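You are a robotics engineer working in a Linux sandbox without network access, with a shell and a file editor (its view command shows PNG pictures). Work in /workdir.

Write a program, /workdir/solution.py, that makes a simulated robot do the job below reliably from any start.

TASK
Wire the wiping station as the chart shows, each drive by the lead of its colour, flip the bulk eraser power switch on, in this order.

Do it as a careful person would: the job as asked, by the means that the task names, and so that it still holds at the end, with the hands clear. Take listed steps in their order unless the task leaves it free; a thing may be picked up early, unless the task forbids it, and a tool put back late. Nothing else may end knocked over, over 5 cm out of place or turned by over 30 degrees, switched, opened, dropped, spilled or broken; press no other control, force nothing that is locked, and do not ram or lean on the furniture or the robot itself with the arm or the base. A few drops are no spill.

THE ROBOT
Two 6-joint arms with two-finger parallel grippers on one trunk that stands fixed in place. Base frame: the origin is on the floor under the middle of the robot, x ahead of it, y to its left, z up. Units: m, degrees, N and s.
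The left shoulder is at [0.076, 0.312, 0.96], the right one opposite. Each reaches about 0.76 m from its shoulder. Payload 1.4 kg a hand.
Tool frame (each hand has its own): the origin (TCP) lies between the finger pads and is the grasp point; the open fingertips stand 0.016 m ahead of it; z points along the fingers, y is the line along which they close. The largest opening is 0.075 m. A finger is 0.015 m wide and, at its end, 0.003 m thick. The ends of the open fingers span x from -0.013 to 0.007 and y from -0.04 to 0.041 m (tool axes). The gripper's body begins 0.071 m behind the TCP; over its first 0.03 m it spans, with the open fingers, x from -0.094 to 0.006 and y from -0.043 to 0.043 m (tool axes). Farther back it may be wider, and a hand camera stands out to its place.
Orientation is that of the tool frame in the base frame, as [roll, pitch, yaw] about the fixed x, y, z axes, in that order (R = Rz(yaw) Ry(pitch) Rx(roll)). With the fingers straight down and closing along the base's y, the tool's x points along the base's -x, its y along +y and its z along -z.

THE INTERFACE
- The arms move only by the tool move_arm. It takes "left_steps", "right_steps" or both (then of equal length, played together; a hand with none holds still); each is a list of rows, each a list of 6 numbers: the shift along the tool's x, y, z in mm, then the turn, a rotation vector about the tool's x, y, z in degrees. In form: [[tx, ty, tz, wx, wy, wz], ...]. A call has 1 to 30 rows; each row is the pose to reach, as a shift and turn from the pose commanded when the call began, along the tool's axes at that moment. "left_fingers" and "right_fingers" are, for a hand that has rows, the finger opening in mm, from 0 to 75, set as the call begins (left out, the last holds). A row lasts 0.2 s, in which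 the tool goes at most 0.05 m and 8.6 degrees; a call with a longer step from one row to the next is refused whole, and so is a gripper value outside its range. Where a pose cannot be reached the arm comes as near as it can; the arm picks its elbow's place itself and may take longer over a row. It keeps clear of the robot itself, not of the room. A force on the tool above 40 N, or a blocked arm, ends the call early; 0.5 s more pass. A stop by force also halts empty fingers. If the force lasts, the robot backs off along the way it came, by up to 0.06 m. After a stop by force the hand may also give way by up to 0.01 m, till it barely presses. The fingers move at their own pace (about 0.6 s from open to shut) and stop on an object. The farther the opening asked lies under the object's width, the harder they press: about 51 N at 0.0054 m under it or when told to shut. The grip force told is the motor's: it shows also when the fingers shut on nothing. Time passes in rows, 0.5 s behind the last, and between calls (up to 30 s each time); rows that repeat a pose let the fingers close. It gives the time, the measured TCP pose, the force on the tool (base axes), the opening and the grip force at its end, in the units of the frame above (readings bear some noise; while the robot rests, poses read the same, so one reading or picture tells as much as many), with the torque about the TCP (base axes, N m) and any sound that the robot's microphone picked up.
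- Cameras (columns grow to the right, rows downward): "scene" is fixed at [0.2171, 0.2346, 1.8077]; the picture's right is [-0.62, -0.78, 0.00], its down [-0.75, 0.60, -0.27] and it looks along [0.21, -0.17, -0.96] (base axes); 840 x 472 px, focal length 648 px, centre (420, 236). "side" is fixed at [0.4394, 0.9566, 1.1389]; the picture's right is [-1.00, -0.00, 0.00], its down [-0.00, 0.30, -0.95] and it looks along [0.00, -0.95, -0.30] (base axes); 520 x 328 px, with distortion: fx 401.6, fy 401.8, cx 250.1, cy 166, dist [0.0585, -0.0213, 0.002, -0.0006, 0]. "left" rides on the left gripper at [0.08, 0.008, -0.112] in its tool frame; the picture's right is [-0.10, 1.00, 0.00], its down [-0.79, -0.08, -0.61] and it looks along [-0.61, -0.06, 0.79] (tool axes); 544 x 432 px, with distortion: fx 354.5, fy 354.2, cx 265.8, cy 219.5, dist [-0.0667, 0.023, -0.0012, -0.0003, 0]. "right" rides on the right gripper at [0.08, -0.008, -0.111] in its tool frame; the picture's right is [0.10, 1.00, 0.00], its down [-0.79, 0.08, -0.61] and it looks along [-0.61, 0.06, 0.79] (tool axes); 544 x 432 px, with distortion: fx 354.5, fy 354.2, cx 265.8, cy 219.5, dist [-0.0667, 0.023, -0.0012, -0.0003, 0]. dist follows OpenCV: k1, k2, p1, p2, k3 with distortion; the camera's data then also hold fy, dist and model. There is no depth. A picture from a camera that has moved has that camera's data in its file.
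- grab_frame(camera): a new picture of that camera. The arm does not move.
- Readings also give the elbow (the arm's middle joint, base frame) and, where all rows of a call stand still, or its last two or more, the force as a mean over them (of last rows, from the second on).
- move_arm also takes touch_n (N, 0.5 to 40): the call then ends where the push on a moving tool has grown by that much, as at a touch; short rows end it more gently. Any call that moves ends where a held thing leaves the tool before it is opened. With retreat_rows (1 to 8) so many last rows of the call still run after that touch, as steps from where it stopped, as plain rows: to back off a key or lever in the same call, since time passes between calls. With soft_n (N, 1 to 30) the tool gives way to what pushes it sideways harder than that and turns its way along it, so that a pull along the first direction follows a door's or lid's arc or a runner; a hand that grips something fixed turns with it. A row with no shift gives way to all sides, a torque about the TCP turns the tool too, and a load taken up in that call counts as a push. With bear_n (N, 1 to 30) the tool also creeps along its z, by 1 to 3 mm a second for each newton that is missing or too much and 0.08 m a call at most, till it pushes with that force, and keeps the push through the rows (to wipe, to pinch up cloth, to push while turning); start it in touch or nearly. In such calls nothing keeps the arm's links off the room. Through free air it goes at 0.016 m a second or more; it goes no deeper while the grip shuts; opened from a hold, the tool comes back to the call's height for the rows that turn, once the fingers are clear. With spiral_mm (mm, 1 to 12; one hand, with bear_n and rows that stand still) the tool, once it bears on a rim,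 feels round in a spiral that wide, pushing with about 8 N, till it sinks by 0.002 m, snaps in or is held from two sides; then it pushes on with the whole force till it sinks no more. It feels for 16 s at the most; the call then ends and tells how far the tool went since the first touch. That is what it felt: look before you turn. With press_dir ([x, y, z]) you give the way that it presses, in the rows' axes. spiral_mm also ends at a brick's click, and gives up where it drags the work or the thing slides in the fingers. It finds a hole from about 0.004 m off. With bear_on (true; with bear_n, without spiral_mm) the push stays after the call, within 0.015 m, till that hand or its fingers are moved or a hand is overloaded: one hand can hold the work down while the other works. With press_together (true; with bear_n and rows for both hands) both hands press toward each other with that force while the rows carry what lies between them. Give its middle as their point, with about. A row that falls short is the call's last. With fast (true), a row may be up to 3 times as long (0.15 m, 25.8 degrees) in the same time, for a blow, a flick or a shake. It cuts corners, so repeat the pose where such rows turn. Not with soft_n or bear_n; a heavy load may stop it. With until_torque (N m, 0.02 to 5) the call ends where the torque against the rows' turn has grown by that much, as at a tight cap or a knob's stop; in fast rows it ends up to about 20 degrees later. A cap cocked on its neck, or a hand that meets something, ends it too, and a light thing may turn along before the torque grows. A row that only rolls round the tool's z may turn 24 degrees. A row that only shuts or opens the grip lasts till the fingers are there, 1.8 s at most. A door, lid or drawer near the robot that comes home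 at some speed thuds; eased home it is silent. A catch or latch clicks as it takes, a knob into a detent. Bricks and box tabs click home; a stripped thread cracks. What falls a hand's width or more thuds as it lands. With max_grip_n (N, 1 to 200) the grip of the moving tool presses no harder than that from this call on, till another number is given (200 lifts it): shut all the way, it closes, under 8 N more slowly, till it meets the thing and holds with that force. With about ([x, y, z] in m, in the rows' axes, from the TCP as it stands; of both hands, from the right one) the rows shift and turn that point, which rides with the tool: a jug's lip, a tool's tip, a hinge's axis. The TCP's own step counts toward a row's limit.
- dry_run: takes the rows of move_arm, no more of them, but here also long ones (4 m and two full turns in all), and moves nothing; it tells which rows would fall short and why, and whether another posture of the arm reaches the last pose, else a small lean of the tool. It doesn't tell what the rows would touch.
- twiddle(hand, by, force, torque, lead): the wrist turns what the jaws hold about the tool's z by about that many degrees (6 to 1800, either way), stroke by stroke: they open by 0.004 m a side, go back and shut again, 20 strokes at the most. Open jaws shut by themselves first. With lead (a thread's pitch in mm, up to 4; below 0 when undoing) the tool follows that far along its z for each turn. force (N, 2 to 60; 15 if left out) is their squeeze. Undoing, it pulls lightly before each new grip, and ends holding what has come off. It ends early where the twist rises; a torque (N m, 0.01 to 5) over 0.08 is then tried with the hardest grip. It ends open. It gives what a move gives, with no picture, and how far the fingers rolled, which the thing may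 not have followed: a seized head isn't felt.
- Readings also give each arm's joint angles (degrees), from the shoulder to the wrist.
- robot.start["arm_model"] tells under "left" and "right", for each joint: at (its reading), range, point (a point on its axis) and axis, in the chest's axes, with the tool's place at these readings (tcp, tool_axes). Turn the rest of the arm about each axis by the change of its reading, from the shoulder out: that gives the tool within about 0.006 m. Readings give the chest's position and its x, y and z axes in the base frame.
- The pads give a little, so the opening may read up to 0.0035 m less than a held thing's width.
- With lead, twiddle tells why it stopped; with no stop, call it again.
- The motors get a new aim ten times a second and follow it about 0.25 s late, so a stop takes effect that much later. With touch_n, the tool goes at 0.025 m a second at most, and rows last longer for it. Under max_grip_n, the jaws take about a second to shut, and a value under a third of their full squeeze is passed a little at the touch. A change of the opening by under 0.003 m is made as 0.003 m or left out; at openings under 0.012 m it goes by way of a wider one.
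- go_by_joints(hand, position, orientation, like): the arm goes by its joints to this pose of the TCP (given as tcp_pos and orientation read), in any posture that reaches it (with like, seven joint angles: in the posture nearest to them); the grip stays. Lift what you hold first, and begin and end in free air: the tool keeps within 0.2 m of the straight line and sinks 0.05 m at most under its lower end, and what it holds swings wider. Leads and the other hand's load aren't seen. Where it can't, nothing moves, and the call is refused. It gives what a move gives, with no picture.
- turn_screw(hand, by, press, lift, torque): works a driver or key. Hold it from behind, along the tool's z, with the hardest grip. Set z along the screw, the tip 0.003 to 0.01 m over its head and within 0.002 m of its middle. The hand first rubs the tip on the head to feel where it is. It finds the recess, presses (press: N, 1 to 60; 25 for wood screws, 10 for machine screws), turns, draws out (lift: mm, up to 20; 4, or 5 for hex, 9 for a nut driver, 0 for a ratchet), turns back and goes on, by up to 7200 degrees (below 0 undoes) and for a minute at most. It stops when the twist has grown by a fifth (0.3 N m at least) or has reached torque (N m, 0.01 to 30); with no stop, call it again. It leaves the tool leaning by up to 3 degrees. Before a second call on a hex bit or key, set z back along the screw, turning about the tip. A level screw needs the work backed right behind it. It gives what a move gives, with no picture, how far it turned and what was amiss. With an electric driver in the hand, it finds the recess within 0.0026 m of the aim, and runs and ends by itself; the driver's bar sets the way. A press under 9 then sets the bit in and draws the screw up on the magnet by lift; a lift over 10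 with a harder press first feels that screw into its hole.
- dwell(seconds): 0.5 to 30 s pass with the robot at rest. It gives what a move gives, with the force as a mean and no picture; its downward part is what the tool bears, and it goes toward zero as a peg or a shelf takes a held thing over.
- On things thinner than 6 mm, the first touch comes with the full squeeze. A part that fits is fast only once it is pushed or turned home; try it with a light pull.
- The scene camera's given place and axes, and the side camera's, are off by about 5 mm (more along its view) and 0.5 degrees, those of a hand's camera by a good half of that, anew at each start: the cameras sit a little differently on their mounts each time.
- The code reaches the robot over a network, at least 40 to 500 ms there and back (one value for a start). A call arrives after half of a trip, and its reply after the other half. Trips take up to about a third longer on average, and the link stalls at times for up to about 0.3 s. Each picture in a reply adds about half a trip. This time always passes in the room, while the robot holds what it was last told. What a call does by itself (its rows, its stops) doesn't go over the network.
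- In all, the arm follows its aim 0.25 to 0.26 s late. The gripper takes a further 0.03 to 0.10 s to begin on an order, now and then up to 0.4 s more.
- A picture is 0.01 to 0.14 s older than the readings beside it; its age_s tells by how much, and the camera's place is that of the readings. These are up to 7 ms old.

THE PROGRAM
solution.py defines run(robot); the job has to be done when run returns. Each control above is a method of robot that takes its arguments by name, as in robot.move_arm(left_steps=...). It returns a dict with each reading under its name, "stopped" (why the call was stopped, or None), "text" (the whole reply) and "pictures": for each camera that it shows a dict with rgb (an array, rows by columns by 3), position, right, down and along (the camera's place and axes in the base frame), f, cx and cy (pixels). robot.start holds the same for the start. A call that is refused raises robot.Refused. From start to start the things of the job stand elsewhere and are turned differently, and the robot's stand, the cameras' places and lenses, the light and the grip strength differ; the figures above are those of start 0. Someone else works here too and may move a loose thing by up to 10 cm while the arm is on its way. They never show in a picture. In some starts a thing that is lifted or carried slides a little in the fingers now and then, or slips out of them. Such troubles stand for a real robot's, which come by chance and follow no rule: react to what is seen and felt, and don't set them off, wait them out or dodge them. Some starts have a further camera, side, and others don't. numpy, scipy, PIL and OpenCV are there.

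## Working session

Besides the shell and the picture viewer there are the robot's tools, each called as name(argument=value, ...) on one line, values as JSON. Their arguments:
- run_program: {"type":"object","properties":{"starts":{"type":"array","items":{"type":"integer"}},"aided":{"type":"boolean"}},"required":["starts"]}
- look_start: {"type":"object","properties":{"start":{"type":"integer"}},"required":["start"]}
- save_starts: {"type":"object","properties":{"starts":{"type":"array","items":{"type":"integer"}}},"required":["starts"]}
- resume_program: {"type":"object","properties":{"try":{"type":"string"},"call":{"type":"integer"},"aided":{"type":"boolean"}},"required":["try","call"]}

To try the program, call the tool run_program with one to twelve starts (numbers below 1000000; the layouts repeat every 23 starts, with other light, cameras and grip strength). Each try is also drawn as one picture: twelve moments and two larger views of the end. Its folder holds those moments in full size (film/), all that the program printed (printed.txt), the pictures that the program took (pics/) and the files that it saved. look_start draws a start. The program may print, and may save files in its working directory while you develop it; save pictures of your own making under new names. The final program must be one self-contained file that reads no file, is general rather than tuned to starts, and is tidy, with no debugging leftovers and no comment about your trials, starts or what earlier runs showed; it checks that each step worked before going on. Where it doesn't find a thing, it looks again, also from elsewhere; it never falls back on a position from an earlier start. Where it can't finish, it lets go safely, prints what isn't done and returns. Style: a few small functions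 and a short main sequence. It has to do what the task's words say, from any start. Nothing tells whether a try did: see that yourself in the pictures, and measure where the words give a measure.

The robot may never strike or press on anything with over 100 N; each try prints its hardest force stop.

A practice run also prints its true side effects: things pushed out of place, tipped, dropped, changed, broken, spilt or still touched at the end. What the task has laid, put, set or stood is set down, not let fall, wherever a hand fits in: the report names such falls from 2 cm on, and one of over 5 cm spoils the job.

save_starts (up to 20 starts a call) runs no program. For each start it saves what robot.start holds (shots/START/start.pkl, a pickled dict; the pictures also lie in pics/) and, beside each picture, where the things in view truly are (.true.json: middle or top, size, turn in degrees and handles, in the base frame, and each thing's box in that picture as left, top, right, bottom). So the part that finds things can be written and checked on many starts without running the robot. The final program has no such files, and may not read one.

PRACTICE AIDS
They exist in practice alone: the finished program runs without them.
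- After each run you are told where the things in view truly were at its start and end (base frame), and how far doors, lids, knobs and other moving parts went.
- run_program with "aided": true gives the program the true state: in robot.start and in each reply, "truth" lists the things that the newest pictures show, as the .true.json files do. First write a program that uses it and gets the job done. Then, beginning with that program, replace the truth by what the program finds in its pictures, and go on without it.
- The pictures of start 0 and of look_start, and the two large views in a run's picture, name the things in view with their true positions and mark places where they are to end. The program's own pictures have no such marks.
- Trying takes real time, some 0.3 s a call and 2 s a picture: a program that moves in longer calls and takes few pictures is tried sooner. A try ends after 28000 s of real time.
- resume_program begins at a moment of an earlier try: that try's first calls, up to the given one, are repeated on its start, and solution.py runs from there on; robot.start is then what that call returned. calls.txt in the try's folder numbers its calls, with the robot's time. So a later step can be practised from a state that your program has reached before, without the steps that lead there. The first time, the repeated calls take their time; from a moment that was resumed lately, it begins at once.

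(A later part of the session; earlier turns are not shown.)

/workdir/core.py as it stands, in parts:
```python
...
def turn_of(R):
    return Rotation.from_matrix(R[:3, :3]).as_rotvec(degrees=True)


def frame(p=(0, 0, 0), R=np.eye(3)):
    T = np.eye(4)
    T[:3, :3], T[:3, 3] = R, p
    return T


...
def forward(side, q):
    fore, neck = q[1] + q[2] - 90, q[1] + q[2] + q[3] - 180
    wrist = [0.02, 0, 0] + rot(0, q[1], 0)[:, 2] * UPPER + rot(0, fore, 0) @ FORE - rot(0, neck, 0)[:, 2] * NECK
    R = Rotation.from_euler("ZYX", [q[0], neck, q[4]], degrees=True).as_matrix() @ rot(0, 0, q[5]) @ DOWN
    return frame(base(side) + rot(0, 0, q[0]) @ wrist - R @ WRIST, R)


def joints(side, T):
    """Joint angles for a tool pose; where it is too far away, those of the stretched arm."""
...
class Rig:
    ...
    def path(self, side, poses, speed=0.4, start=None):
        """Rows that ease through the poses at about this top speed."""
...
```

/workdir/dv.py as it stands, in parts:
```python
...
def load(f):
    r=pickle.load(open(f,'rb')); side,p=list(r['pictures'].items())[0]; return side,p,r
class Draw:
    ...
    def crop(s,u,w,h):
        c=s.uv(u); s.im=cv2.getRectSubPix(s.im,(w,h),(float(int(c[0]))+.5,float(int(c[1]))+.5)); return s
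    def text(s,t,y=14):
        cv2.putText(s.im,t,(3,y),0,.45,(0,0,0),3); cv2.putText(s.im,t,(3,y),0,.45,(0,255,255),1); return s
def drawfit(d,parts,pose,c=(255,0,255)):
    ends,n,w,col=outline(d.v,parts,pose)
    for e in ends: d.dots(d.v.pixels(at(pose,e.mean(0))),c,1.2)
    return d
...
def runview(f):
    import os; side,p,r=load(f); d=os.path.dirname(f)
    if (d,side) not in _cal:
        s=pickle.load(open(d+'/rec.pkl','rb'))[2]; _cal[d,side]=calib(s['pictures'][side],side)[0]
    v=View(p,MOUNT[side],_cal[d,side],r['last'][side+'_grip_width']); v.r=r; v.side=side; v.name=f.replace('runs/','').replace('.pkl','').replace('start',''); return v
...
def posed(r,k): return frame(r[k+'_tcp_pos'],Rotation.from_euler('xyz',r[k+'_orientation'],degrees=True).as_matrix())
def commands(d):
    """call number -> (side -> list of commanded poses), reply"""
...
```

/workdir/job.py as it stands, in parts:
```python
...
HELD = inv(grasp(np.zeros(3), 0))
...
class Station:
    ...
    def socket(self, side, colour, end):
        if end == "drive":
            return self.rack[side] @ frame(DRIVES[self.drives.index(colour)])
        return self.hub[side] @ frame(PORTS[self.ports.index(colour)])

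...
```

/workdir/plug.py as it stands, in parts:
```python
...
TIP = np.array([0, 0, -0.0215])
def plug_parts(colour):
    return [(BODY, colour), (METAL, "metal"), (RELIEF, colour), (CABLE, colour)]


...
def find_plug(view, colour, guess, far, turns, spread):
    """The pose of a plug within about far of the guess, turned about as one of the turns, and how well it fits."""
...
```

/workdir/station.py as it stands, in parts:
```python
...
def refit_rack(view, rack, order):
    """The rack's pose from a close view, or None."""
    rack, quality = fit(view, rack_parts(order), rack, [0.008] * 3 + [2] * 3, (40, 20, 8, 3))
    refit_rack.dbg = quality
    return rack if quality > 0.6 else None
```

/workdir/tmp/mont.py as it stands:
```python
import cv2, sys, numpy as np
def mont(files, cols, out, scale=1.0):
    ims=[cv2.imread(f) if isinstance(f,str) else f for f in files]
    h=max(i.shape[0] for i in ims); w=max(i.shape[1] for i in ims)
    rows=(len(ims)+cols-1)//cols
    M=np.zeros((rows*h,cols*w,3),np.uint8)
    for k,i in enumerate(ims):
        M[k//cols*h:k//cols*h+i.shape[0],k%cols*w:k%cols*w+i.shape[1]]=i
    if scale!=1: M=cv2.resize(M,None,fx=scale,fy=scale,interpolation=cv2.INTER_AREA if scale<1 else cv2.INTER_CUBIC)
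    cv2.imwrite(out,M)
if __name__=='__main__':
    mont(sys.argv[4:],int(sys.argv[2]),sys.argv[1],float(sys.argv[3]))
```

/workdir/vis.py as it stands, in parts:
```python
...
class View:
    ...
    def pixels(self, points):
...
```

View /workdir/tmp/a.png

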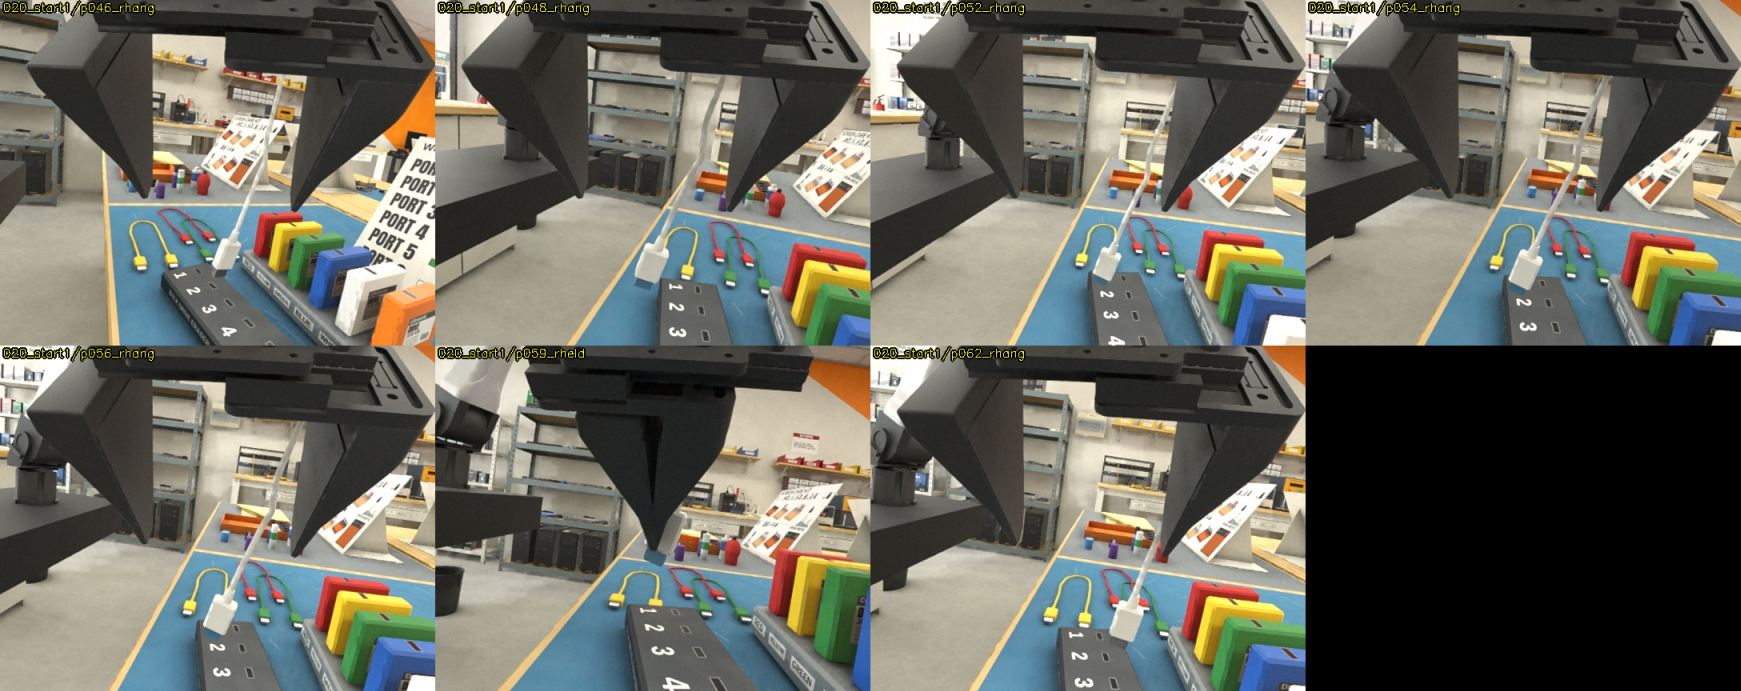

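```bash
cd /workdir && for s in 0 3 4 6 7; do echo "== $s"; grep -v '^  #' runs/020_start$s/log.txt | cut -c1-170 | grep 'drive \|PUSH\|MORE' | grep -v refit ; done
cat > tmp/j1.py <<'E'
import sys; sys.path.insert(0,'/workdir')
from dv import *
from job import *
ims=[]
for f in sys.argv[1:]:
    v=runview(f); d=Draw(v,6,.8)
    d.crop(v.pixels(at(v.hand@HELD,[0,0,-.016])),430,400).text(v.name)
    ims.append(d.im)
mont(ims,4,'tmp/a.png',1)
E
python3 tmp/j1.py $(ls runs/020_start0/p*drive*.pkl | sed -n 2,7p) $(ls runs/020_start7/p*drive*.pkl | sed -n 2,7p)
```

```text
== 0
   drive far miss [-31.8  -7.   32. ] tip in hand [ 5.4 -0.1 -2.5] [ 0.1 -6.5  0. ] [1.15 0.72] TRUE [0.557, 0.109, 0.897] y-2 t2
   drive near miss [ 9.4 -2.4 22.7] tip in hand [ 5.5  0.  -2.5] [ 0.1 -6.3  0. ] [1.04 0.75] TRUE [0.598, 0.114, 0.887] y-1 t1
   drive land miss [-3.8  1.4  0.9] tip in hand [-0.8  0.2 -2.9] [ 0.3  2.9 -0. ] [0.98 0.76] TRUE [0.593, 0.117, 0.866] y-1 t4
   drive land miss [12.  -2.5  0.6] tip in hand [ 5.8 -0.  -2.5] [ 0.1 -6.6  0. ] [1.01 0.79] TRUE [0.599, 0.114, 0.866] y-2 t4
   drive land miss [-2.5  3.1  0.6] tip in hand [ 5.1  0.  -2.5] [ 0.2 -6.1  0. ] [1.   0.74] TRUE [0.589, 0.119, 0.865] y-1 t5
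   drive land miss [-3.5  0.5  0.9] tip in hand [ 0.2  0.2 -2.8] [ 0.4  2.  -0. ] [0.99 0.77] TRUE [0.592, 0.116, 0.866] y-1 t5
   drive land miss [ 9.8 -0.4  0.5] tip in hand [ 3.7  0.  -2.6] [ 0.3 -1.8  0. ] [1.03 0.76] TRUE [0.599, 0.116, 0.866] y-1 t4
   drive land miss [-1.9 -1.7  0.4] tip in hand [ 2.2  0.1 -2.7] [ 0.3  0.2 -0. ] [1.02 0.75] TRUE [0.59, 0.114, 0.865] y-1 t0
   drive land miss [-1.1 -0.7  0.3] tip in hand [ 0.9  0.1 -2.7] [0.4 1.7 0. ] [1.07 0.8 ] TRUE [0.592, 0.115, 0.866] y-1 t1
   drive land miss [3.1 0.9 0.2] tip in hand [ 0.6  0.1 -2.7] [ 0.4  4.5 -0. ] [1.02 0.79] TRUE [0.596, 0.117, 0.866] y-1 t3
   drive push miss [4.2 0.9 0.1] tip in hand [ 1.6  0.1 -2.7] [ 0.4  0.8 -0. ] [0.98 0.7 ] TRUE [0.594, 0.117, 0.866] y-1 t7
PUSH drive 7 
== 3
   drive far miss [-34.5   0.8  22.9] tip in hand [ 9.2 -0.3 -4.1] [-0.1 -1.7  0. ] [0.82 0.39] TRUE [0.521, 0.001, 0.889] y-3 t1
   drive near miss [ 0.4  0.8 19.7] tip in hand [ 4.3  0.  -3. ] [-0.4 -5.5 -0. ] [0.93 0.35] TRUE [0.56, -0.003, 0.885] y-3 t1
   drive land miss [1.2 1.5 0.8] tip in hand [ 1.1  0.2 -3.2] [ 0.   3.6 -0. ] [0.81 0.37] TRUE [0.566, -0.004, 0.866] y-3 t6
   drive land miss [-1.1  0.3 -0.1] tip in hand [-2.6  0.5 -3.2] [ 0.4 10.5 -0.1] [0.83 0.36] TRUE [0.564, -0.005, 0.866] y-4 t3
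   drive land miss [ 8.6 -0.9  0.4] tip in hand [ 3.1 -0.2 -3.1] [-0.4  0.4 -0. ] [0.75 0.33] TRUE [0.566, -0.005, 0.865] y-4 t9
   drive land miss [-2.4  0.4  0.3] tip in hand [ 0.2  0.2 -3.2] [-0.   4.8 -0.1] [0.87 0.36] TRUE [0.561, -0.004, 0.866] y-4 t1
   drive land miss [12.1 -0.6  1.3] tip in hand [ 9.  -0.3 -2.6] [-0.2 -1.1  0. ] [0.76 0.35] TRUE [0.566, -0.005, 0.866] y-4 t4
   drive land miss [-5.4  3.1  0.4] tip in hand [ 2.9  0.1 -3.1] [-0.3 -0.1 -0. ] [0.85 0.38] TRUE [0.556, -0.001, 0.866] y-3 t3
   drive land miss [ 3.5 -4.4 -0.7] tip in hand [ 6.7 -0.1 -4.2] [-0.1  3.1  0. ] [0.8  0.34] TRUE [0.561, -0.009, 0.866] y-4 t2
   drive land miss [ 6.3 -0.3 -0.9] tip in hand [10.3 -0.5 -4. ] [-0.4 -2.5  0. ] [0.85 0.4 ] TRUE [0.559, -0.004, 0.865] y-4 t1
== 4
   drive far miss [-38.1   0.8  28. ] tip in hand [ 4.   0.1 -1.9] [ 0.3 -6.1 -0. ] [1.08 0.72] TRUE [0.543, 0.109, 0.894] y8 t1
   drive near miss [ 5.8 -1.1 21.1] tip in hand [ 3.6  0.2 -1.9] [-0.1 -7.1  0. ] [1.04 0.78] TRUE [0.586, 0.113, 0.886] y10 t1
   drive land miss [6.3 2.8 0.8] tip in hand [ 8.4 -0.2 -0.9] [-0.2 -6.9  0. ] [0.98 0.79] TRUE [0.584, 0.116, 0.866] y10 t6
   drive land miss [-3.7 -0.9  0.4] tip in hand [ 3.5  0.3 -1.8] [ 0.2 -7.1  0. ] [1.   0.75] TRUE [0.579, 0.112, 0.865] y10 t5
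   drive land miss [ 5.9 -0.2  0.7] tip in hand [ 7.  -0.1 -1.2] [ 0.1 -2.   0. ] [0.9  0.78] TRUE [0.585, 0.113, 0.866] y9 t6
   drive land miss [-4.4  0.4  0.6] tip in hand [ 0.   0.3 -2.1] [ 0.4  2.7 -0. ] [0.99 0.76] TRUE [0.58, 0.113, 0.866] y9 t0
   drive land miss [ 5.9 -0.7 -0.9] tip in hand [10.2 -0.3 -0.9] [-0.3 -9.2  0. ] [0.96 0.82] TRUE [0.579, 0.112, 0.863] y9 t2
   drive land miss [-3.5  3.5  0.4] tip in hand [ 3.5  0.1 -1.8] [-0.  -6.9  0. ] [1.1  0.79] TRUE [0.58, 0.116, 0.865] y10 t8
   drive land miss [10.9 -5.3 -1.3] tip in hand [ 9.8 -0.2 -2.8] [ 0.  -5.5  0. ] [0.9  0.79] TRUE [0.588, 0.109, 0.866] y9 t5
   drive land miss [-5.6  2.   0.5] tip in hand [ 1.9  0.2 -1.9] [ 0.2 -1.9  0. ] [1.03 0.79] TRUE [0.578, 0.115, 0.865] y9 t4
== 6
   drive far miss [-30.4  -2.9  25.5] tip in hand [ 4.8 -0.  -3.2] [ 0.4 -2.1 -0. ] [1.04 0.88] TRUE [0.54, 0.113, 0.891] y4 t3
   drive near miss [ 5.7 -0.1 18.4] tip in hand [ 6.1  0.  -3.1] [ 0.2 -7.5  0. ] [1.05 0.85] TRUE [0.574, 0.121, 0.884] y7 t4
   drive land miss [-3.3  2.4  0.6] tip in hand [ 1.3  0.1 -3.2] [ 0.4  0.6 -0. ] [0.98 0.78] TRUE [0.572, 0.123, 0.866] y6 t4
   drive land miss [ 2.3  1.2 -0.1] tip in hand [ 5.6 -0.  -3.1] [ 0.1 -6.9 -0. ] [1.01 0.87] TRUE [0.571, 0.121, 0.865] y6 t3
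   drive land miss [ 4.1 -1.2  0.3] tip in hand [ 4.5  0.  -3.1] [ 0.2 -7.   0. ] [0.98 0.77] TRUE [0.577, 0.12, 0.866] y6 t4
   drive push miss [ 2.   0.1 -4.4] tip in hand [ 7.6  0.  -2.8] [  0.1 -13.   -0. ] [0.94 0.71] TRUE [0.571, 0.12, 0.861] y6 t4
PUSH drive 2 
   drive more miss [11.3 -0.  -4.8] tip in hand [16.8 -0.2 -0.9] [  0.2 -14.6   0. ] [0.92 0.66] TRUE [0.573, 0.12, 0.861] y7 t9
MORE 24 
   drive more miss [ 1.6  0.1 -4.6] tip in hand [ 7.5  0.1 -2.7] [  0.1 -13.1   0. ] [0.96 0.66] TRUE [0.573, 0.121, 0.861] y7 t10
MORE 30 
   drive more miss [ 2.2  0.1 -4.7] tip in hand [ 8.1  0.1 -2.7] [  0.1 -13.6   0. ] [0.95 0.65] TRUE [0.573, 0.121, 0.861] y8 t9
MORE 36 
   drive land miss [ 2.   0.2 -4.5] tip in hand [ 7.9  0.1 -2.7] [  0.2 -13.2   0. ] [0.94 0.73] TRUE [0.574, 0.12, 0.861] y7 t11
== 7
   drive far miss [-35.3   2.7  31.3] tip in hand [ 4.6  0.  -0.6] [ 0.4  5.7 -0.1] [0.67 0.27] TRUE [0.522, -0.023, 0.897] y2 t1
   drive near miss [ 1.4 -1.1 13.8] tip in hand [ 6.8 -0.1 -2. ] [ 0.5  5.1 -0. ] [0.71 0.27] TRUE [0.554, -0.026, 0.88] y2 t5
   drive land miss [ 7.5  3.6 -0.3] tip in hand [12.1 -0.2 -1.6] [ 0.4 -0.8  0. ] [0.58 0.21] TRUE [0.555, -0.021, 0.865] y2 t4
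   drive land miss [-9.1 -0.3  0.4] tip in hand [ 5.7  0.1 -0.5] [ 0.2 -1.5 -0. ] [0.68 0.31] TRUE [0.547, -0.025, 0.866] y2 t2
   drive land miss [ 8.9 -0.9 -1.1] tip in hand [ 9.  -0.1 -1.8] [ 0.5  4.7 -0. ] [0.62 0.26] TRUE [0.562, -0.026, 0.866] y2 t2
   drive land miss [ 4.8 -0.5 -0.8] tip in hand [11.1  0.  -1.7] [ 0.5  1.8 -0. ] [0.63 0.19] TRUE [0.554, -0.025, 0.865] y3 t0
   drive land miss [-0.9 -0.2 -0.3] tip in hand [10.2 -0.1 -1.6] [0.4 1.2 0. ] [0.69 0.25] TRUE [0.55, -0.025, 0.866] y3 t3
   drive land miss [-0.7 -0.4 -0.4] tip in hand [10.1 -0.1 -1.4] [0.4 0.6 0. ] [0.72 0.25] TRUE [0.551, -0.025, 0.866] y2 t4
   drive land miss [ 1.8  2.2 -0.4] tip in hand [10.1 -0.  -1.2] [ 0.4 -0.2  0. ] [0.7  0.26] TRUE [0.554, -0.023, 0.865] y2 t5
   drive land miss [-2.8  2.7  0.2] tip in hand [5.2 3.1 0.6] [ 0.1 13.4 -0. ] [0.51 0.26] TRUE [0.554, -0.025, 0.865] y3 t1
```

View /workdir/tmp/a.png

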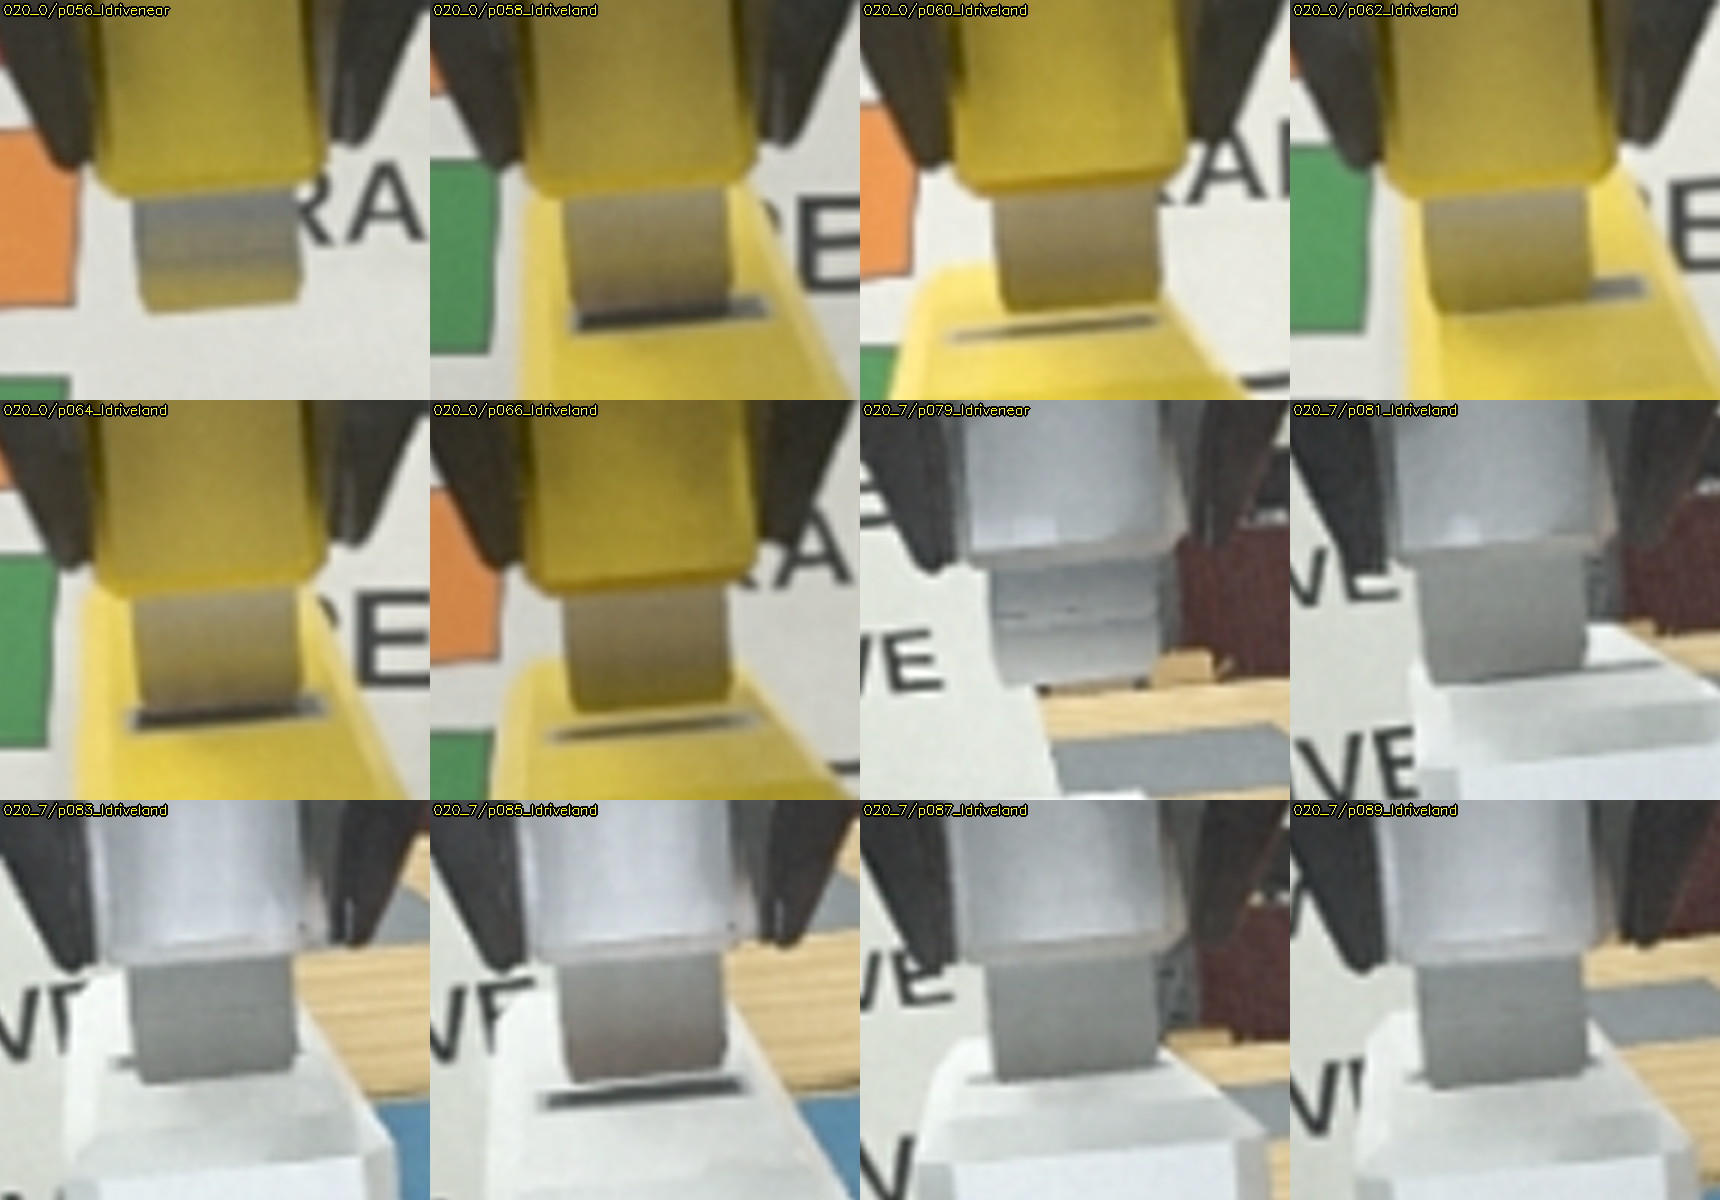

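```bash
cd /workdir && cat > tmp/f1.py <<'E'
import sys; sys.path.insert(0,'/workdir')
from dv import *
import matplotlib; 
E
python3 tmp/f1.py; cat > tmp/f1.py <<'E'
import sys; sys.path.insert(0,'/workdir')
from dv import *
np.set_printoptions(precision=2,suppress=True,linewidth=170,floatmode='fixed')
ALL=[]
for n in range(8):
    d=f'runs/020_start{n}'; C=commands(d)
    for side in SIDES:
        E=[];D=[]
        for k,(rows,r) in C.items():
            if side not in rows or len(rows[side])<3 or r['stopped']: continue
            Q=np.array([joints(side,T) for T in rows[side]]); q=joints(side,posed(r,side))
            if posed(r,side)[2,3]<0.8: continue
            dq=np.diff(Q,axis=0)
            if len(dq)>8 and (abs(np.diff(np.sign(dq[-14:,1]+1e-9)))>0).sum()>3: continue
            mono=(np.sign(dq[-3:])==np.sign(dq[-1])).all(0)&(abs(Q[-1]-Q[max(-len(Q),-6)])>3)
            E.append(np.where(mono,Q[-1]-q,np.nan)); D.append(np.sign(dq[-1]))
        E=np.array(E);D=np.array(D)
        import warnings; warnings.simplefilter('ignore')
        p=np.nanmedian(np.where(D>0,E,np.nan),0); m=np.nanmedian(np.where(D<0,E,np.nan),0)
        print(n,side[0],'fric',(p-m)/2,'bias',(p+m)/2,'mad',np.nanmedian(abs(E-np.where(D>0,p,m)),0),len(E))
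E
python3 tmp/f1.py
```

```text
0 l fric [0.35 0.63 0.70 1.40 1.15 1.36] bias [-0.11 -0.14  0.06 -0.12 -0.21  0.24] mad [0.09 0.31 0.13 0.46 0.15 0.49] 13
0 r fric [0.17 0.73 1.24 1.21 0.80 0.83] bias [ 1.07  0.59 -0.32 -0.66 -0.19  0.06] mad [0.00 0.18 0.48 0.40 0.01 0.21] 6
1 l fric [0.31 0.73 1.30 1.70 1.69 1.62] bias [ 0.06  0.62 -0.62  0.28 -0.09  0.12] mad [0.06 0.01 0.23 0.13 0.75 0.69] 8
1 r fric [0.41 0.93 0.86 1.92 1.20 1.71] bias [-0.05 -0.11  0.01  0.13  0.05  0.11] mad [0.05 0.36 0.07 0.34 0.20 0.64] 13
2 l fric [0.62 1.06 0.84 1.31 1.57 1.32] bias [ 0.09  0.14 -0.07  0.41 -0.20 -0.29] mad [0.03 0.17 0.28 0.34 0.17 0.18] 16
2 r fric [0.28 0.70 0.96 1.19 0.81 0.78] bias [-0.00  0.13 -0.64 -0.08  0.11 -0.09] mad [0.07 0.19 0.26 0.25 0.30 0.22] 6
3 l fric [0.41 0.60 1.26 1.33 1.36 1.59] bias [ 0.19  0.53 -0.33 -0.29  0.02  0.12] mad [0.08 0.21 0.05 0.19 0.65 0.73] 7
3 r fric [0.22 0.68 0.84 1.78 0.96 1.33] bias [ 0.10  0.28  0.03 -0.17  0.12 -0.11] mad [0.11 0.16 0.11 0.29 0.09 0.47] 11
4 l fric [0.46 0.57 1.07 1.90 1.17 1.52] bias [ 0.25  0.19 -0.32 -0.09 -0.03  0.03] mad [0.15 0.17 0.12 0.13 0.38 0.26] 12
4 r fric [0.21 0.49 1.41 1.61 0.82 1.06] bias [ 0.44  0.68 -0.43  0.40  0.04  0.42] mad [0.01 0.03 0.43 0.23 0.11 0.19] 6
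5 l fric [0.30 0.70 1.28 1.46 1.94 1.27] bias [ 0.10  0.58 -0.53  0.04  0.34  0.34] mad [0.06 0.07 0.04 0.01 0.31 0.33] 8
5 r fric [0.36 0.69 0.84 1.63 1.01 1.37] bias [-0.13  0.12 -0.13  0.06  0.22 -0.06] mad [0.06 0.28 0.12 0.35 0.16 0.60] 11
6 l fric [0.11 0.85 0.95 1.86 1.31 1.48] bias [-0.08  0.26  0.04 -0.08  0.00 -0.28] mad [0.08 0.23 0.20 0.52 0.20 0.02] 15
6 r fric [0.38 0.35 0.72 1.05 0.82 1.02] bias [-0.23  0.32 -0.20 -0.51  0.63  0.72] mad [0.16 0.12 0.26 0.03 0.13 0.02] 6
7 l fric [0.20 0.44 1.05 1.42 1.36 1.25] bias [-0.01  0.36 -0.40 -0.26  0.02 -0.27] mad [0.08 0.12 0.09 0.29 0.52 0.32] 7
7 r fric [0.23 0.95 0.78 1.80 1.30 1.69] bias [0.00 0.24 0.16 0.02 0.06 0.14] mad [0.09 0.33 0.15 0.19 0.15 0.52] 12Traceback (most recent call last):
  File "/workdir/tmp/f1.py", line 3, in <module>
    import matplotlib;
    ^^^^^^^^^^^^^^^^^
ModuleNotFoundError: No module named 'matplotlib'
```

```bash
cd /workdir && cat > tmp/m1.py <<'E'
import sys; sys.path.insert(0,'/workdir')
from job import *
np.set_printoptions(precision=1,suppress=True,linewidth=170,floatmode='fixed')
FR=np.array([.35,.7,1,1.55,1.2,1.35]); K=STIFFNESS*np.pi/180
def jac(side,T,pt):
    q=joints(side,T); return np.array([(at(forward(side,q+.01*e),pt)-at(T,pt))/.01 for e in np.eye(6)]).T*1000  # mm/deg
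class Sim:
    def __init__(s,side,S,n=300,seed=0,mu=1):
        r=np.random.default_rng(seed); s.side=side; s.S=S; s.pt=at(HELD,TIP); s.T=lambda o:S@frame(np.array(o)/1000-TIP)@inv(HELD)
        s.q0=joints(side,s.T([0,0,0])); s.J=jac(side,s.T([0,0,0]),s.pt); s.f=FR*np.exp(r.normal(0,.25,(n,6))); s.mu=mu*np.exp(r.normal(0,.15,n)); s.bias=r.normal(0,.12,(n,6))
        s.th=np.tile(joints(side,s.T([10,0,30]))-s.q0,(n,1)); s.c=s.th.copy(); s.F=np.zeros((n,3)); s.p=s.th@s.J.T; s.tr=[]
        s.Jq=np.array([joints(side,s.T(e))-s.q0 for e in np.eye(3)]).T
    def cmd(s,o,F=(0,0,0),d=None):
        c=np.asarray(o,float)@s.Jq.T+(np.asarray(F,float)@s.J/1000*180/np.pi)/K
        if d is not None:
            dq=s.Jq@(np.array(d)/norm(d)); c=c+FR*np.tanh(dq/.03)
        return c
    def play(s,rows):
        s.tr=[]
        for c in list(rows)+[rows[-1]]*2:
            for i in range(1,41):
                cc=s.c+(c-s.c)*i/40
                e=cc+s.bias-s.th-(s.F@s.J/1000*180/np.pi)/K
                s.th=s.th+np.sign(e)*np.maximum(abs(e)-s.f,0)*.05
                p=s.th@s.J.T; N=np.maximum(-p[:,2],0)*2
                t=(p[:,:2]-s.p[:,:2])*2; l=norm(t,axis=1)+1e-9; t*=np.minimum(1,s.mu*N/l)[:,None]
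                s.p=np.c_[p[:,:2]-t/2,np.maximum(p[:,2],0)]; s.F=np.c_[t,-N]
                if i%10==0: s.tr.append(np.c_[s.p,N])
            s.c=c+0*s.th
        s.tr=np.array(s.tr); return s.p.copy()
def st(name,a): print('   ',name,'mean',a.mean(0),'sd',a.std(0))
if __name__=='__main__':
  for side,p in (('left',(.58,.11,.845)),('right',(.58,.02,.845)),('right',(.48,.14,.769)),('left',(.48,.02,.769))):
    print(side,p,joints(side,frame(p)@frame(-TIP)@inv(HELD)))
    for N in (2,4):
      for muff in (.7,1):
        s=Sim(side,frame(p)); o=np.array([5.,0,0]); h=s.cmd(o+[0,0,5])
        s.play([h]+[h+a*STICTION for a in (1.4,1.4,-1.2,-1.2,1,1,-.8,-.8,.6,.6,0)]+[s.cmd(o,(0,0,-f)) for f in (0,2,N,N)]); a=s.p.copy()
        s.play([s.cmd(o-[x,0,0],(-muff*N,0,-N),(-1,0,0)) for x in np.linspace(0,10,8)]); d=s.p-a
        i=np.argmax(s.tr[...,0]<a[:,0]-4,0); m=s.tr[i,np.arange(len(i))]
        print('  N',N,'muff',muff,'shake land',a.mean(0),a.std(0),'drag',d.mean(0),d.std(0),'at4: dy',(m[:,1]-a[:,1]).mean().round(1),(m[:,1]-a[:,1]).std().round(1),'N',m[:,3].mean().round(1),m[:,3].std().round(1))
    s=Sim(side,frame(p)); s.play([h]+[h+a*STICTION for a in (1.4,1.4,-1.2,-1.2,1,1,-.8,-.8,.6,.6,0)]+[s.cmd(o,(0,0,-f)) for f in (0,2,4,4)]); a=s.p.copy()
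    s.play([s.cmd(o,(-f,0,-4)) for f in (3,5,7,9,11,13,13)]); d=s.p-a; print('  old drag',d.mean(0),d.std(0),s.F.mean(0))
E
python3 tmp/m1.py
```

```text
left (0.58, 0.11, 0.845) [-25.5  34.2 100.8  -6.2  20.4  15.7]
  N 2 muff 0.7 shake land [3.4 0.5 0.6] [1.5 1.4 1.2] drag [-7.2 -0.0 -0.6] [1.7 0.5 1.2] at4: dy 0.1 0.4 N 1.7 0.4
  N 2 muff 1 shake land [3.4 0.5 0.6] [1.5 1.4 1.2] drag [-7.8 -0.1 -0.6] [1.8 0.5 1.2] at4: dy 0.0 0.4 N 1.9 0.4
  N 4 muff 0.7 shake land [3.0 0.7 0.0] [1.2 1.3 0.0] drag [-6.1 -0.0  0.0] [1.8 0.2 0.0] at4: dy 0.0 0.2 N 3.3 0.5
  N 4 muff 1 shake land [3.0 0.7 0.0] [1.2 1.3 0.0] drag [-7.3 -0.2  0.0] [1.9 0.3 0.0] at4: dy -0.1 0.1 N 3.8 0.5
  old drag [-0.9 -0.1  0.0] [1.2 0.1 0.0] [-6.7 -0.7 -7.2]
right (0.58, 0.02, 0.845) [ 38.8  48.8  74.0  10.1 -30.4 -25.3]
  N 2 muff 0.7 shake land [ 3.5 -0.9  0.7] [1.4 1.5 1.3] drag [-6.8 -0.0 -0.7] [1.9 0.5 1.3] at4: dy -0.1 0.4 N 1.6 0.4
  N 2 muff 1 shake land [ 3.5 -0.9  0.7] [1.4 1.5 1.3] drag [-7.8  0.2 -0.7] [2.0 0.5 1.3] at4: dy 0.0 0.4 N 1.9 0.4
  N 4 muff 0.7 shake land [ 3.2 -1.1  0.0] [1.2 1.3 0.0] drag [-5.4 -0.0  0.0] [2.0 0.2 0.0] at4: dy -0.0 0.1 N 3.2 0.6
  N 4 muff 1 shake land [ 3.2 -1.1  0.0] [1.2 1.3 0.0] drag [-7.2  0.2  0.0] [2.1 0.3 0.0] at4: dy 0.1 0.1 N 3.8 0.5
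  old drag [-3.8  0.8  0.0] [2.6 0.6 0.0] [-6.8  1.5 -7.0]
right (0.48, 0.14, 0.769) [ 55.8  62.5  64.2  15.6 -42.0 -40.9]
  N 2 muff 0.7 shake land [ 3.5 -1.7  0.4] [1.3 1.5 0.9] drag [-6.6  0.2 -0.4] [1.9 0.5 0.9] at4: dy 0.1 0.4 N 1.6 0.5
  N 2 muff 1 shake land [ 3.5 -1.7  0.4] [1.3 1.5 0.9] drag [-7.8  0.6 -0.4] [2.0 0.6 0.9] at4: dy 0.3 0.4 N 1.9 0.5
  N 4 muff 0.7 shake land [ 3.4 -1.7  0.0] [1.2 1.5 0.0] drag [-5.1 -0.0  0.0] [2.1 0.2 0.0] at4: dy 0.0 0.1 N 3.1 0.8
  N 4 muff 1 shake land [ 3.4 -1.7  0.0] [1.2 1.5 0.0] drag [-7.4  0.4  0.0] [2.3 0.4 0.0] at4: dy 0.2 0.2 N 3.8 0.5
  old drag [-7.5  2.0  0.0] [3.0 1.1 0.0] [-6.9  1.9 -7.2]
left (0.48, 0.02, 0.769) [-43.2  39.4 112.2 -16.7  33.6  28.9]
  N 2 muff 0.7 shake land [3.1 1.4 0.3] [1.2 1.5 0.7] drag [-7.1 -0.2 -0.3] [1.5 0.6 0.7] at4: dy -0.0 0.5 N 1.7 0.3
  N 2 muff 1 shake land [3.1 1.4 0.3] [1.2 1.5 0.7] drag [-7.7 -0.4 -0.3] [1.5 0.6 0.7] at4: dy -0.1 0.4 N 1.9 0.4
  N 4 muff 0.7 shake land [3.0 1.5 0.0] [1.1 1.4 0.0] drag [-6.3 -0.0  0.0] [1.6 0.2 0.0] at4: dy -0.0 0.2 N 3.3 0.5
  N 4 muff 1 shake land [3.0 1.5 0.0] [1.1 1.4 0.0] drag [-7.5 -0.2  0.0] [1.7 0.3 0.0] at4: dy -0.1 0.1 N 3.9 0.4
  old drag [-1.6 -0.3  0.0] [1.1 0.2 0.0] [-7.0 -1.3 -7.3]
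```

```bash
cd /workdir && cat > tmp/i3.py <<'E'
import sys; sys.path.insert(0,'/workdir')
from dv import *
from job import *
import re
np.set_printoptions(precision=1,suppress=True,linewidth=170,floatmode='fixed')
first=True
for n in (0,2,3,4,5,6,7):
    d=f'runs/020_start{n}'; st,col,_=pickle.load(open(glob.glob(d+'/c*both.pkl')[0],'rb'))[1]
    Rs=[];tl=[];P=[];est=[];rp=[]
    for f in sorted(glob.glob(d+'/p*drive*.pkl'))[:10]:
        if 'more' in f or 'push' in f: break
        v=runview(f); side=v.side; tr=v.r['truth']; tr=tr['things'] if isinstance(tr,dict) else tr
        st.rack[side]=refit_rack(v,st.rack[side],st.drives); S=st.socket(side,col,'drive')
        pl=[t for t in tr if t['name']==col+' drive plug']; t=min(pl,key=lambda t:norm(t['centre']-S[:3,3]))
        if first: print(t,[x for x in tr if 'plug' not in x['name']][:3]); first=False
        M=inv(S)@v.hand@HELD; Rs.append(M[:3,:3]); tl.append(t['tilt']); P.append((t['centre'],M[:3,3],t['yaw']-turn_of(M)[2]))
        rp.append(turn_of(S)[1])
    cost=lambda p:np.mean([(np.degrees(np.arccos((R@rot(0,p,0))[2,2]))-t)**2 for R,t in zip(Rs,tl)])
    p=min(np.arange(-15,15,.5),key=cost)
    yaw=np.median([a[2] for a in P])-90; Ry=rot(0,0,(yaw+90)%180-90)
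    e=np.array([(Ry.T@np.array(c)-m)*1000 for c,m,_ in P]); 
    print(n,col,side,'in-hand pitch',p,'rms',round(cost(p)**.5,1),'rack pitch read',np.mean(rp).round(1),np.std(rp).round(1),'resid xyz sd',e.std(0),'x',e[:,0]-np.median(e[:,0]))
E
python3 tmp/i3.py
```

```text
{'name': 'yellow drive plug', 'centre': [0.557, 0.109, 0.897], 'size': [0.017, 0.01, 0.043], 'yaw': 88.0, 'tilt': 2, 'foot_top_z': [0.876, 0.919]} [{'name': 'red drive lead', 'centre': [0.563, 0.369, 0.743], 'corners': [[0.61, 0.296, 0.745], [0.56, 0.437, 0.742], [0.523, 0.422, 0.742], [0.562, 0.282, 0.745]], 'top_z': 0.745}, {'name': 'yellow drive lead', 'centre': [0.575, 0.034, 1.001], 'corners': [[0.615, 0.063, 1.021], [0.556, 0.109, 0.922], [0.511, -0.067, 1.003], [0.515, -0.066, 1.017]], 'top_z': 1.025}, {'name': 'green drive lead', 'centre': [0.453, 0.286, 0.743], 'corners': [[0.508, 0.323, 0.742], [0.485, 0.345, 0.742], [0.382, 0.224, 0.745], [0.431, 0.226, 0.745]], 'top_z': 0.745}]
0 yellow left in-hand pitch -2.5 rms 0.3 rack pitch read 0.9 0.1 resid xyz sd [0.5 0.4 0.6] x [ 0.8 -0.7 -0.3  0.2  0.0 -0.7 -0.0 -0.3  0.3  0.4]
2 yellow left in-hand pitch -1.0 rms 0.3 rack pitch read -3.9 0.1 resid xyz sd [0.8 1.2 0.4] x [ 0.8 -1.5 -0.2  0.0  0.1]
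3 white left in-hand pitch 0.5 rms 0.6 rack pitch read 2.0 0.1 resid xyz sd [0.4 0.5 0.3] x [ 0.3 -0.4 -0.5 -0.1  0.5 -0.3  0.7 -0.4  0.1  0.2]
4 yellow left in-hand pitch -2.5 rms 0.4 rack pitch read 1.3 0.2 resid xyz sd [0.5 0.6 0.5] x [ 0.9 -0.9  0.1 -0.2 -0.3  0.3 -0.1  0.1 -0.5  0.3]
5 white left in-hand pitch -3.0 rms 0.3 rack pitch read -1.2 0.1 resid xyz sd [0.4 0.5 0.5] x [ 0.8 -0.8 -0.1 -0.3  0.2  0.4 -0.2 -0.1  0.1  0.3]
6 yellow left in-hand pitch -4.5 rms 0.4 rack pitch read -1.4 0.1 resid xyz sd [0.3 0.6 0.1] x [ 0.0  0.0 -0.8 -0.0  0.1]
7 white left in-hand pitch 1.5 rms 2.2 rack pitch read 1.0 0.1 resid xyz sd [0.4 0.5 0.3] x [ 0.3 -0.4 -0.2 -0.5 -0.4  0.4 -0.0  0.3  0.7  0.0]
```

```bash
cd /workdir && cat > tmp/i4.py <<'E'
import sys; sys.path.insert(0,'/workdir')
from dv import *
v=runview(sorted(glob.glob('runs/020_start6/p*drivepush.pkl'))[0]); tr=v.r['truth']; 
print(type(tr)); tr=tr['things'] if isinstance(tr,dict) else tr
for t in tr:
    if 'lead' not in t['name'] and 'plug' not in t['name']: print(str(t)[:330])
E
python3 tmp/i4.py
```

```text
<class 'list'>
```

```bash
cd /workdir && python3 - <<'E'
import json,glob
f=glob.glob('shots/6/pics/*scene*.true.json')[0]; t=json.load(open(f)); t=t['things'] if isinstance(t,dict) else t
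print(sorted(set(x['name'] for x in t)))
for x in t:
    if 'lead' not in x['name'] and 'plug' not in x['name']: print(str(x)[:300])
E
cat runs/020_start6/printed.txt | tail -5
```

```text
['blue drive lead', 'blue drive plug', 'green drive lead', 'green drive plug', 'orange drive lead', 'red drive lead', 'red drive plug', 'white drive lead', 'white drive plug', 'yellow drive lead', 'yellow drive plug']
           ~~~~~~~~~~~~^^
Refused: row 13 steps farther than a row can; nothing moved
```

```bash
cd /workdir && cat > tmp/i5.py <<'E'
import sys; sys.path.insert(0,'/workdir')
from dv import *
from job import *
import plug
np.set_printoptions(precision=1,suppress=True,linewidth=170,floatmode='fixed')
def fh(view,col,held):
    T,q=find_plug(view,col,view.hand@held,0.012,[np.eye(3)],[0.004,0.001,0.003,0.5,0.5,0.5]); return inv(view.hand)@T,q
ims=[]
for n in (0,2,3,4,5,6,7):
    d=f'runs/020_start{n}'; st,col,_=pickle.load(open(glob.glob(d+'/c*both.pkl')[0],'rb'))[1]
    H=[];L=[]
    for f in sorted(glob.glob(d+'/p*drive*.pkl'))[:10]:
        if 'more' in f or 'push' in f: break
        v=runview(f); side=v.side
        st.rack[side]=refit_rack(v,st.rack[side],st.drives); S=st.socket(side,col,'drive')
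        if 'land' not in f:
            h,q=fh(v,col,HELD); H.append((h,q,inv(v.hand)@v.eye))
            dd=Draw(v,4,.75); drawfit(dd,plug_parts(col),v.hand@h); ims.append(dd.crop(v.pixels(at(v.hand@HELD,[0,0,-.004])),250,500).text(v.name[4:]).im)
        else: L.append(inv(S)@v.hand)
    for h,q,eye in H:
        tip=at(h,TIP); ray=tip-eye[:3,3]; ray/=norm(ray)
        s=[-at(M,tip)[2]/(M[:3,:3]@ray)[2] for M in L]
        print(n,col,'q %.2f'%q,'tip in hand',(at(inv(HELD),tip)-TIP)*1000,'-> x by contact',np.array([(at(inv(HELD),tip+k*ray)-TIP)[0]*1000 for k in s]))
mont(ims,7,'tmp/a.png',1)
E
python3 tmp/i5.py
```

```text
0 yellow q 1.84 tip in hand [ 3.0 -0.0 -2.6] -> x by contact [5.4 5.9 5.4 5.3 5.6 4.9 5.0 5.3]
0 yellow q 1.76 tip in hand [ 3.0  0.0 -2.6] -> x by contact [5.3 5.8 5.3 5.3 5.6 4.9 5.0 5.3]
2 yellow q 1.58 tip in hand [ 8.7 -0.7  2.3] -> x by contact [5.5 4.6 4.5]
2 yellow q 1.61 tip in hand [10.2 -0.6  3.8] -> x by contact [11.5  8.8  8.4]
3 white q 1.20 tip in hand [ 9.4 -0.3 -4.3] -> x by contact [ 5.6  6.0 18.4  5.5  6.3  5.4  5.7  1.4]
3 white q 1.24 tip in hand [ 2.8  0.1 -3.1] -> x by contact [ 5.2  5.2 14.5  5.0  5.4  4.9  5.2  0.7]
4 yellow q 1.75 tip in hand [ 3.0  0.1 -2.1] -> x by contact [  4.1   3.5   3.8   5.0 -10.3   3.6   3.9   3.6]
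4 yellow q 1.72 tip in hand [ 0.9  0.2 -1.9] -> x by contact [  3.8   3.1   3.5   4.5 -10.9   3.3   3.5   3.2]
5 white q 1.06 tip in hand [-0.3 -0.3 -1.0] -> x by contact [-3.5 -0.8 -2.3 -1.9 -1.5 -1.5 -1.0 -1.8]
5 white q 1.10 tip in hand [ 5.6 -0.5 -2.2] -> x by contact [-4.3 -1.4 -3.7 -3.2 -2.2 -2.2 -1.7 -2.6]
6 yellow q 1.89 tip in hand [ 4.8 -0.0 -3.3] -> x by contact [4.7 2.6 4.8]
6 yellow q 1.83 tip in hand [ 7.4 -0.2 -2.8] -> x by contact [7.7 7.6 7.9]
7 white q 0.90 tip in hand [10.5 -0.2 -0.1] -> x by contact [25.5 14.5 13.4 22.5 19.4 17.2 15.5  7.6]
7 white q 0.88 tip in hand [11.1 -0.3 -1.7] -> x by contact [ 7.1  6.5  5.9  3.8  8.2  7.3  6.4 -0.4]
```

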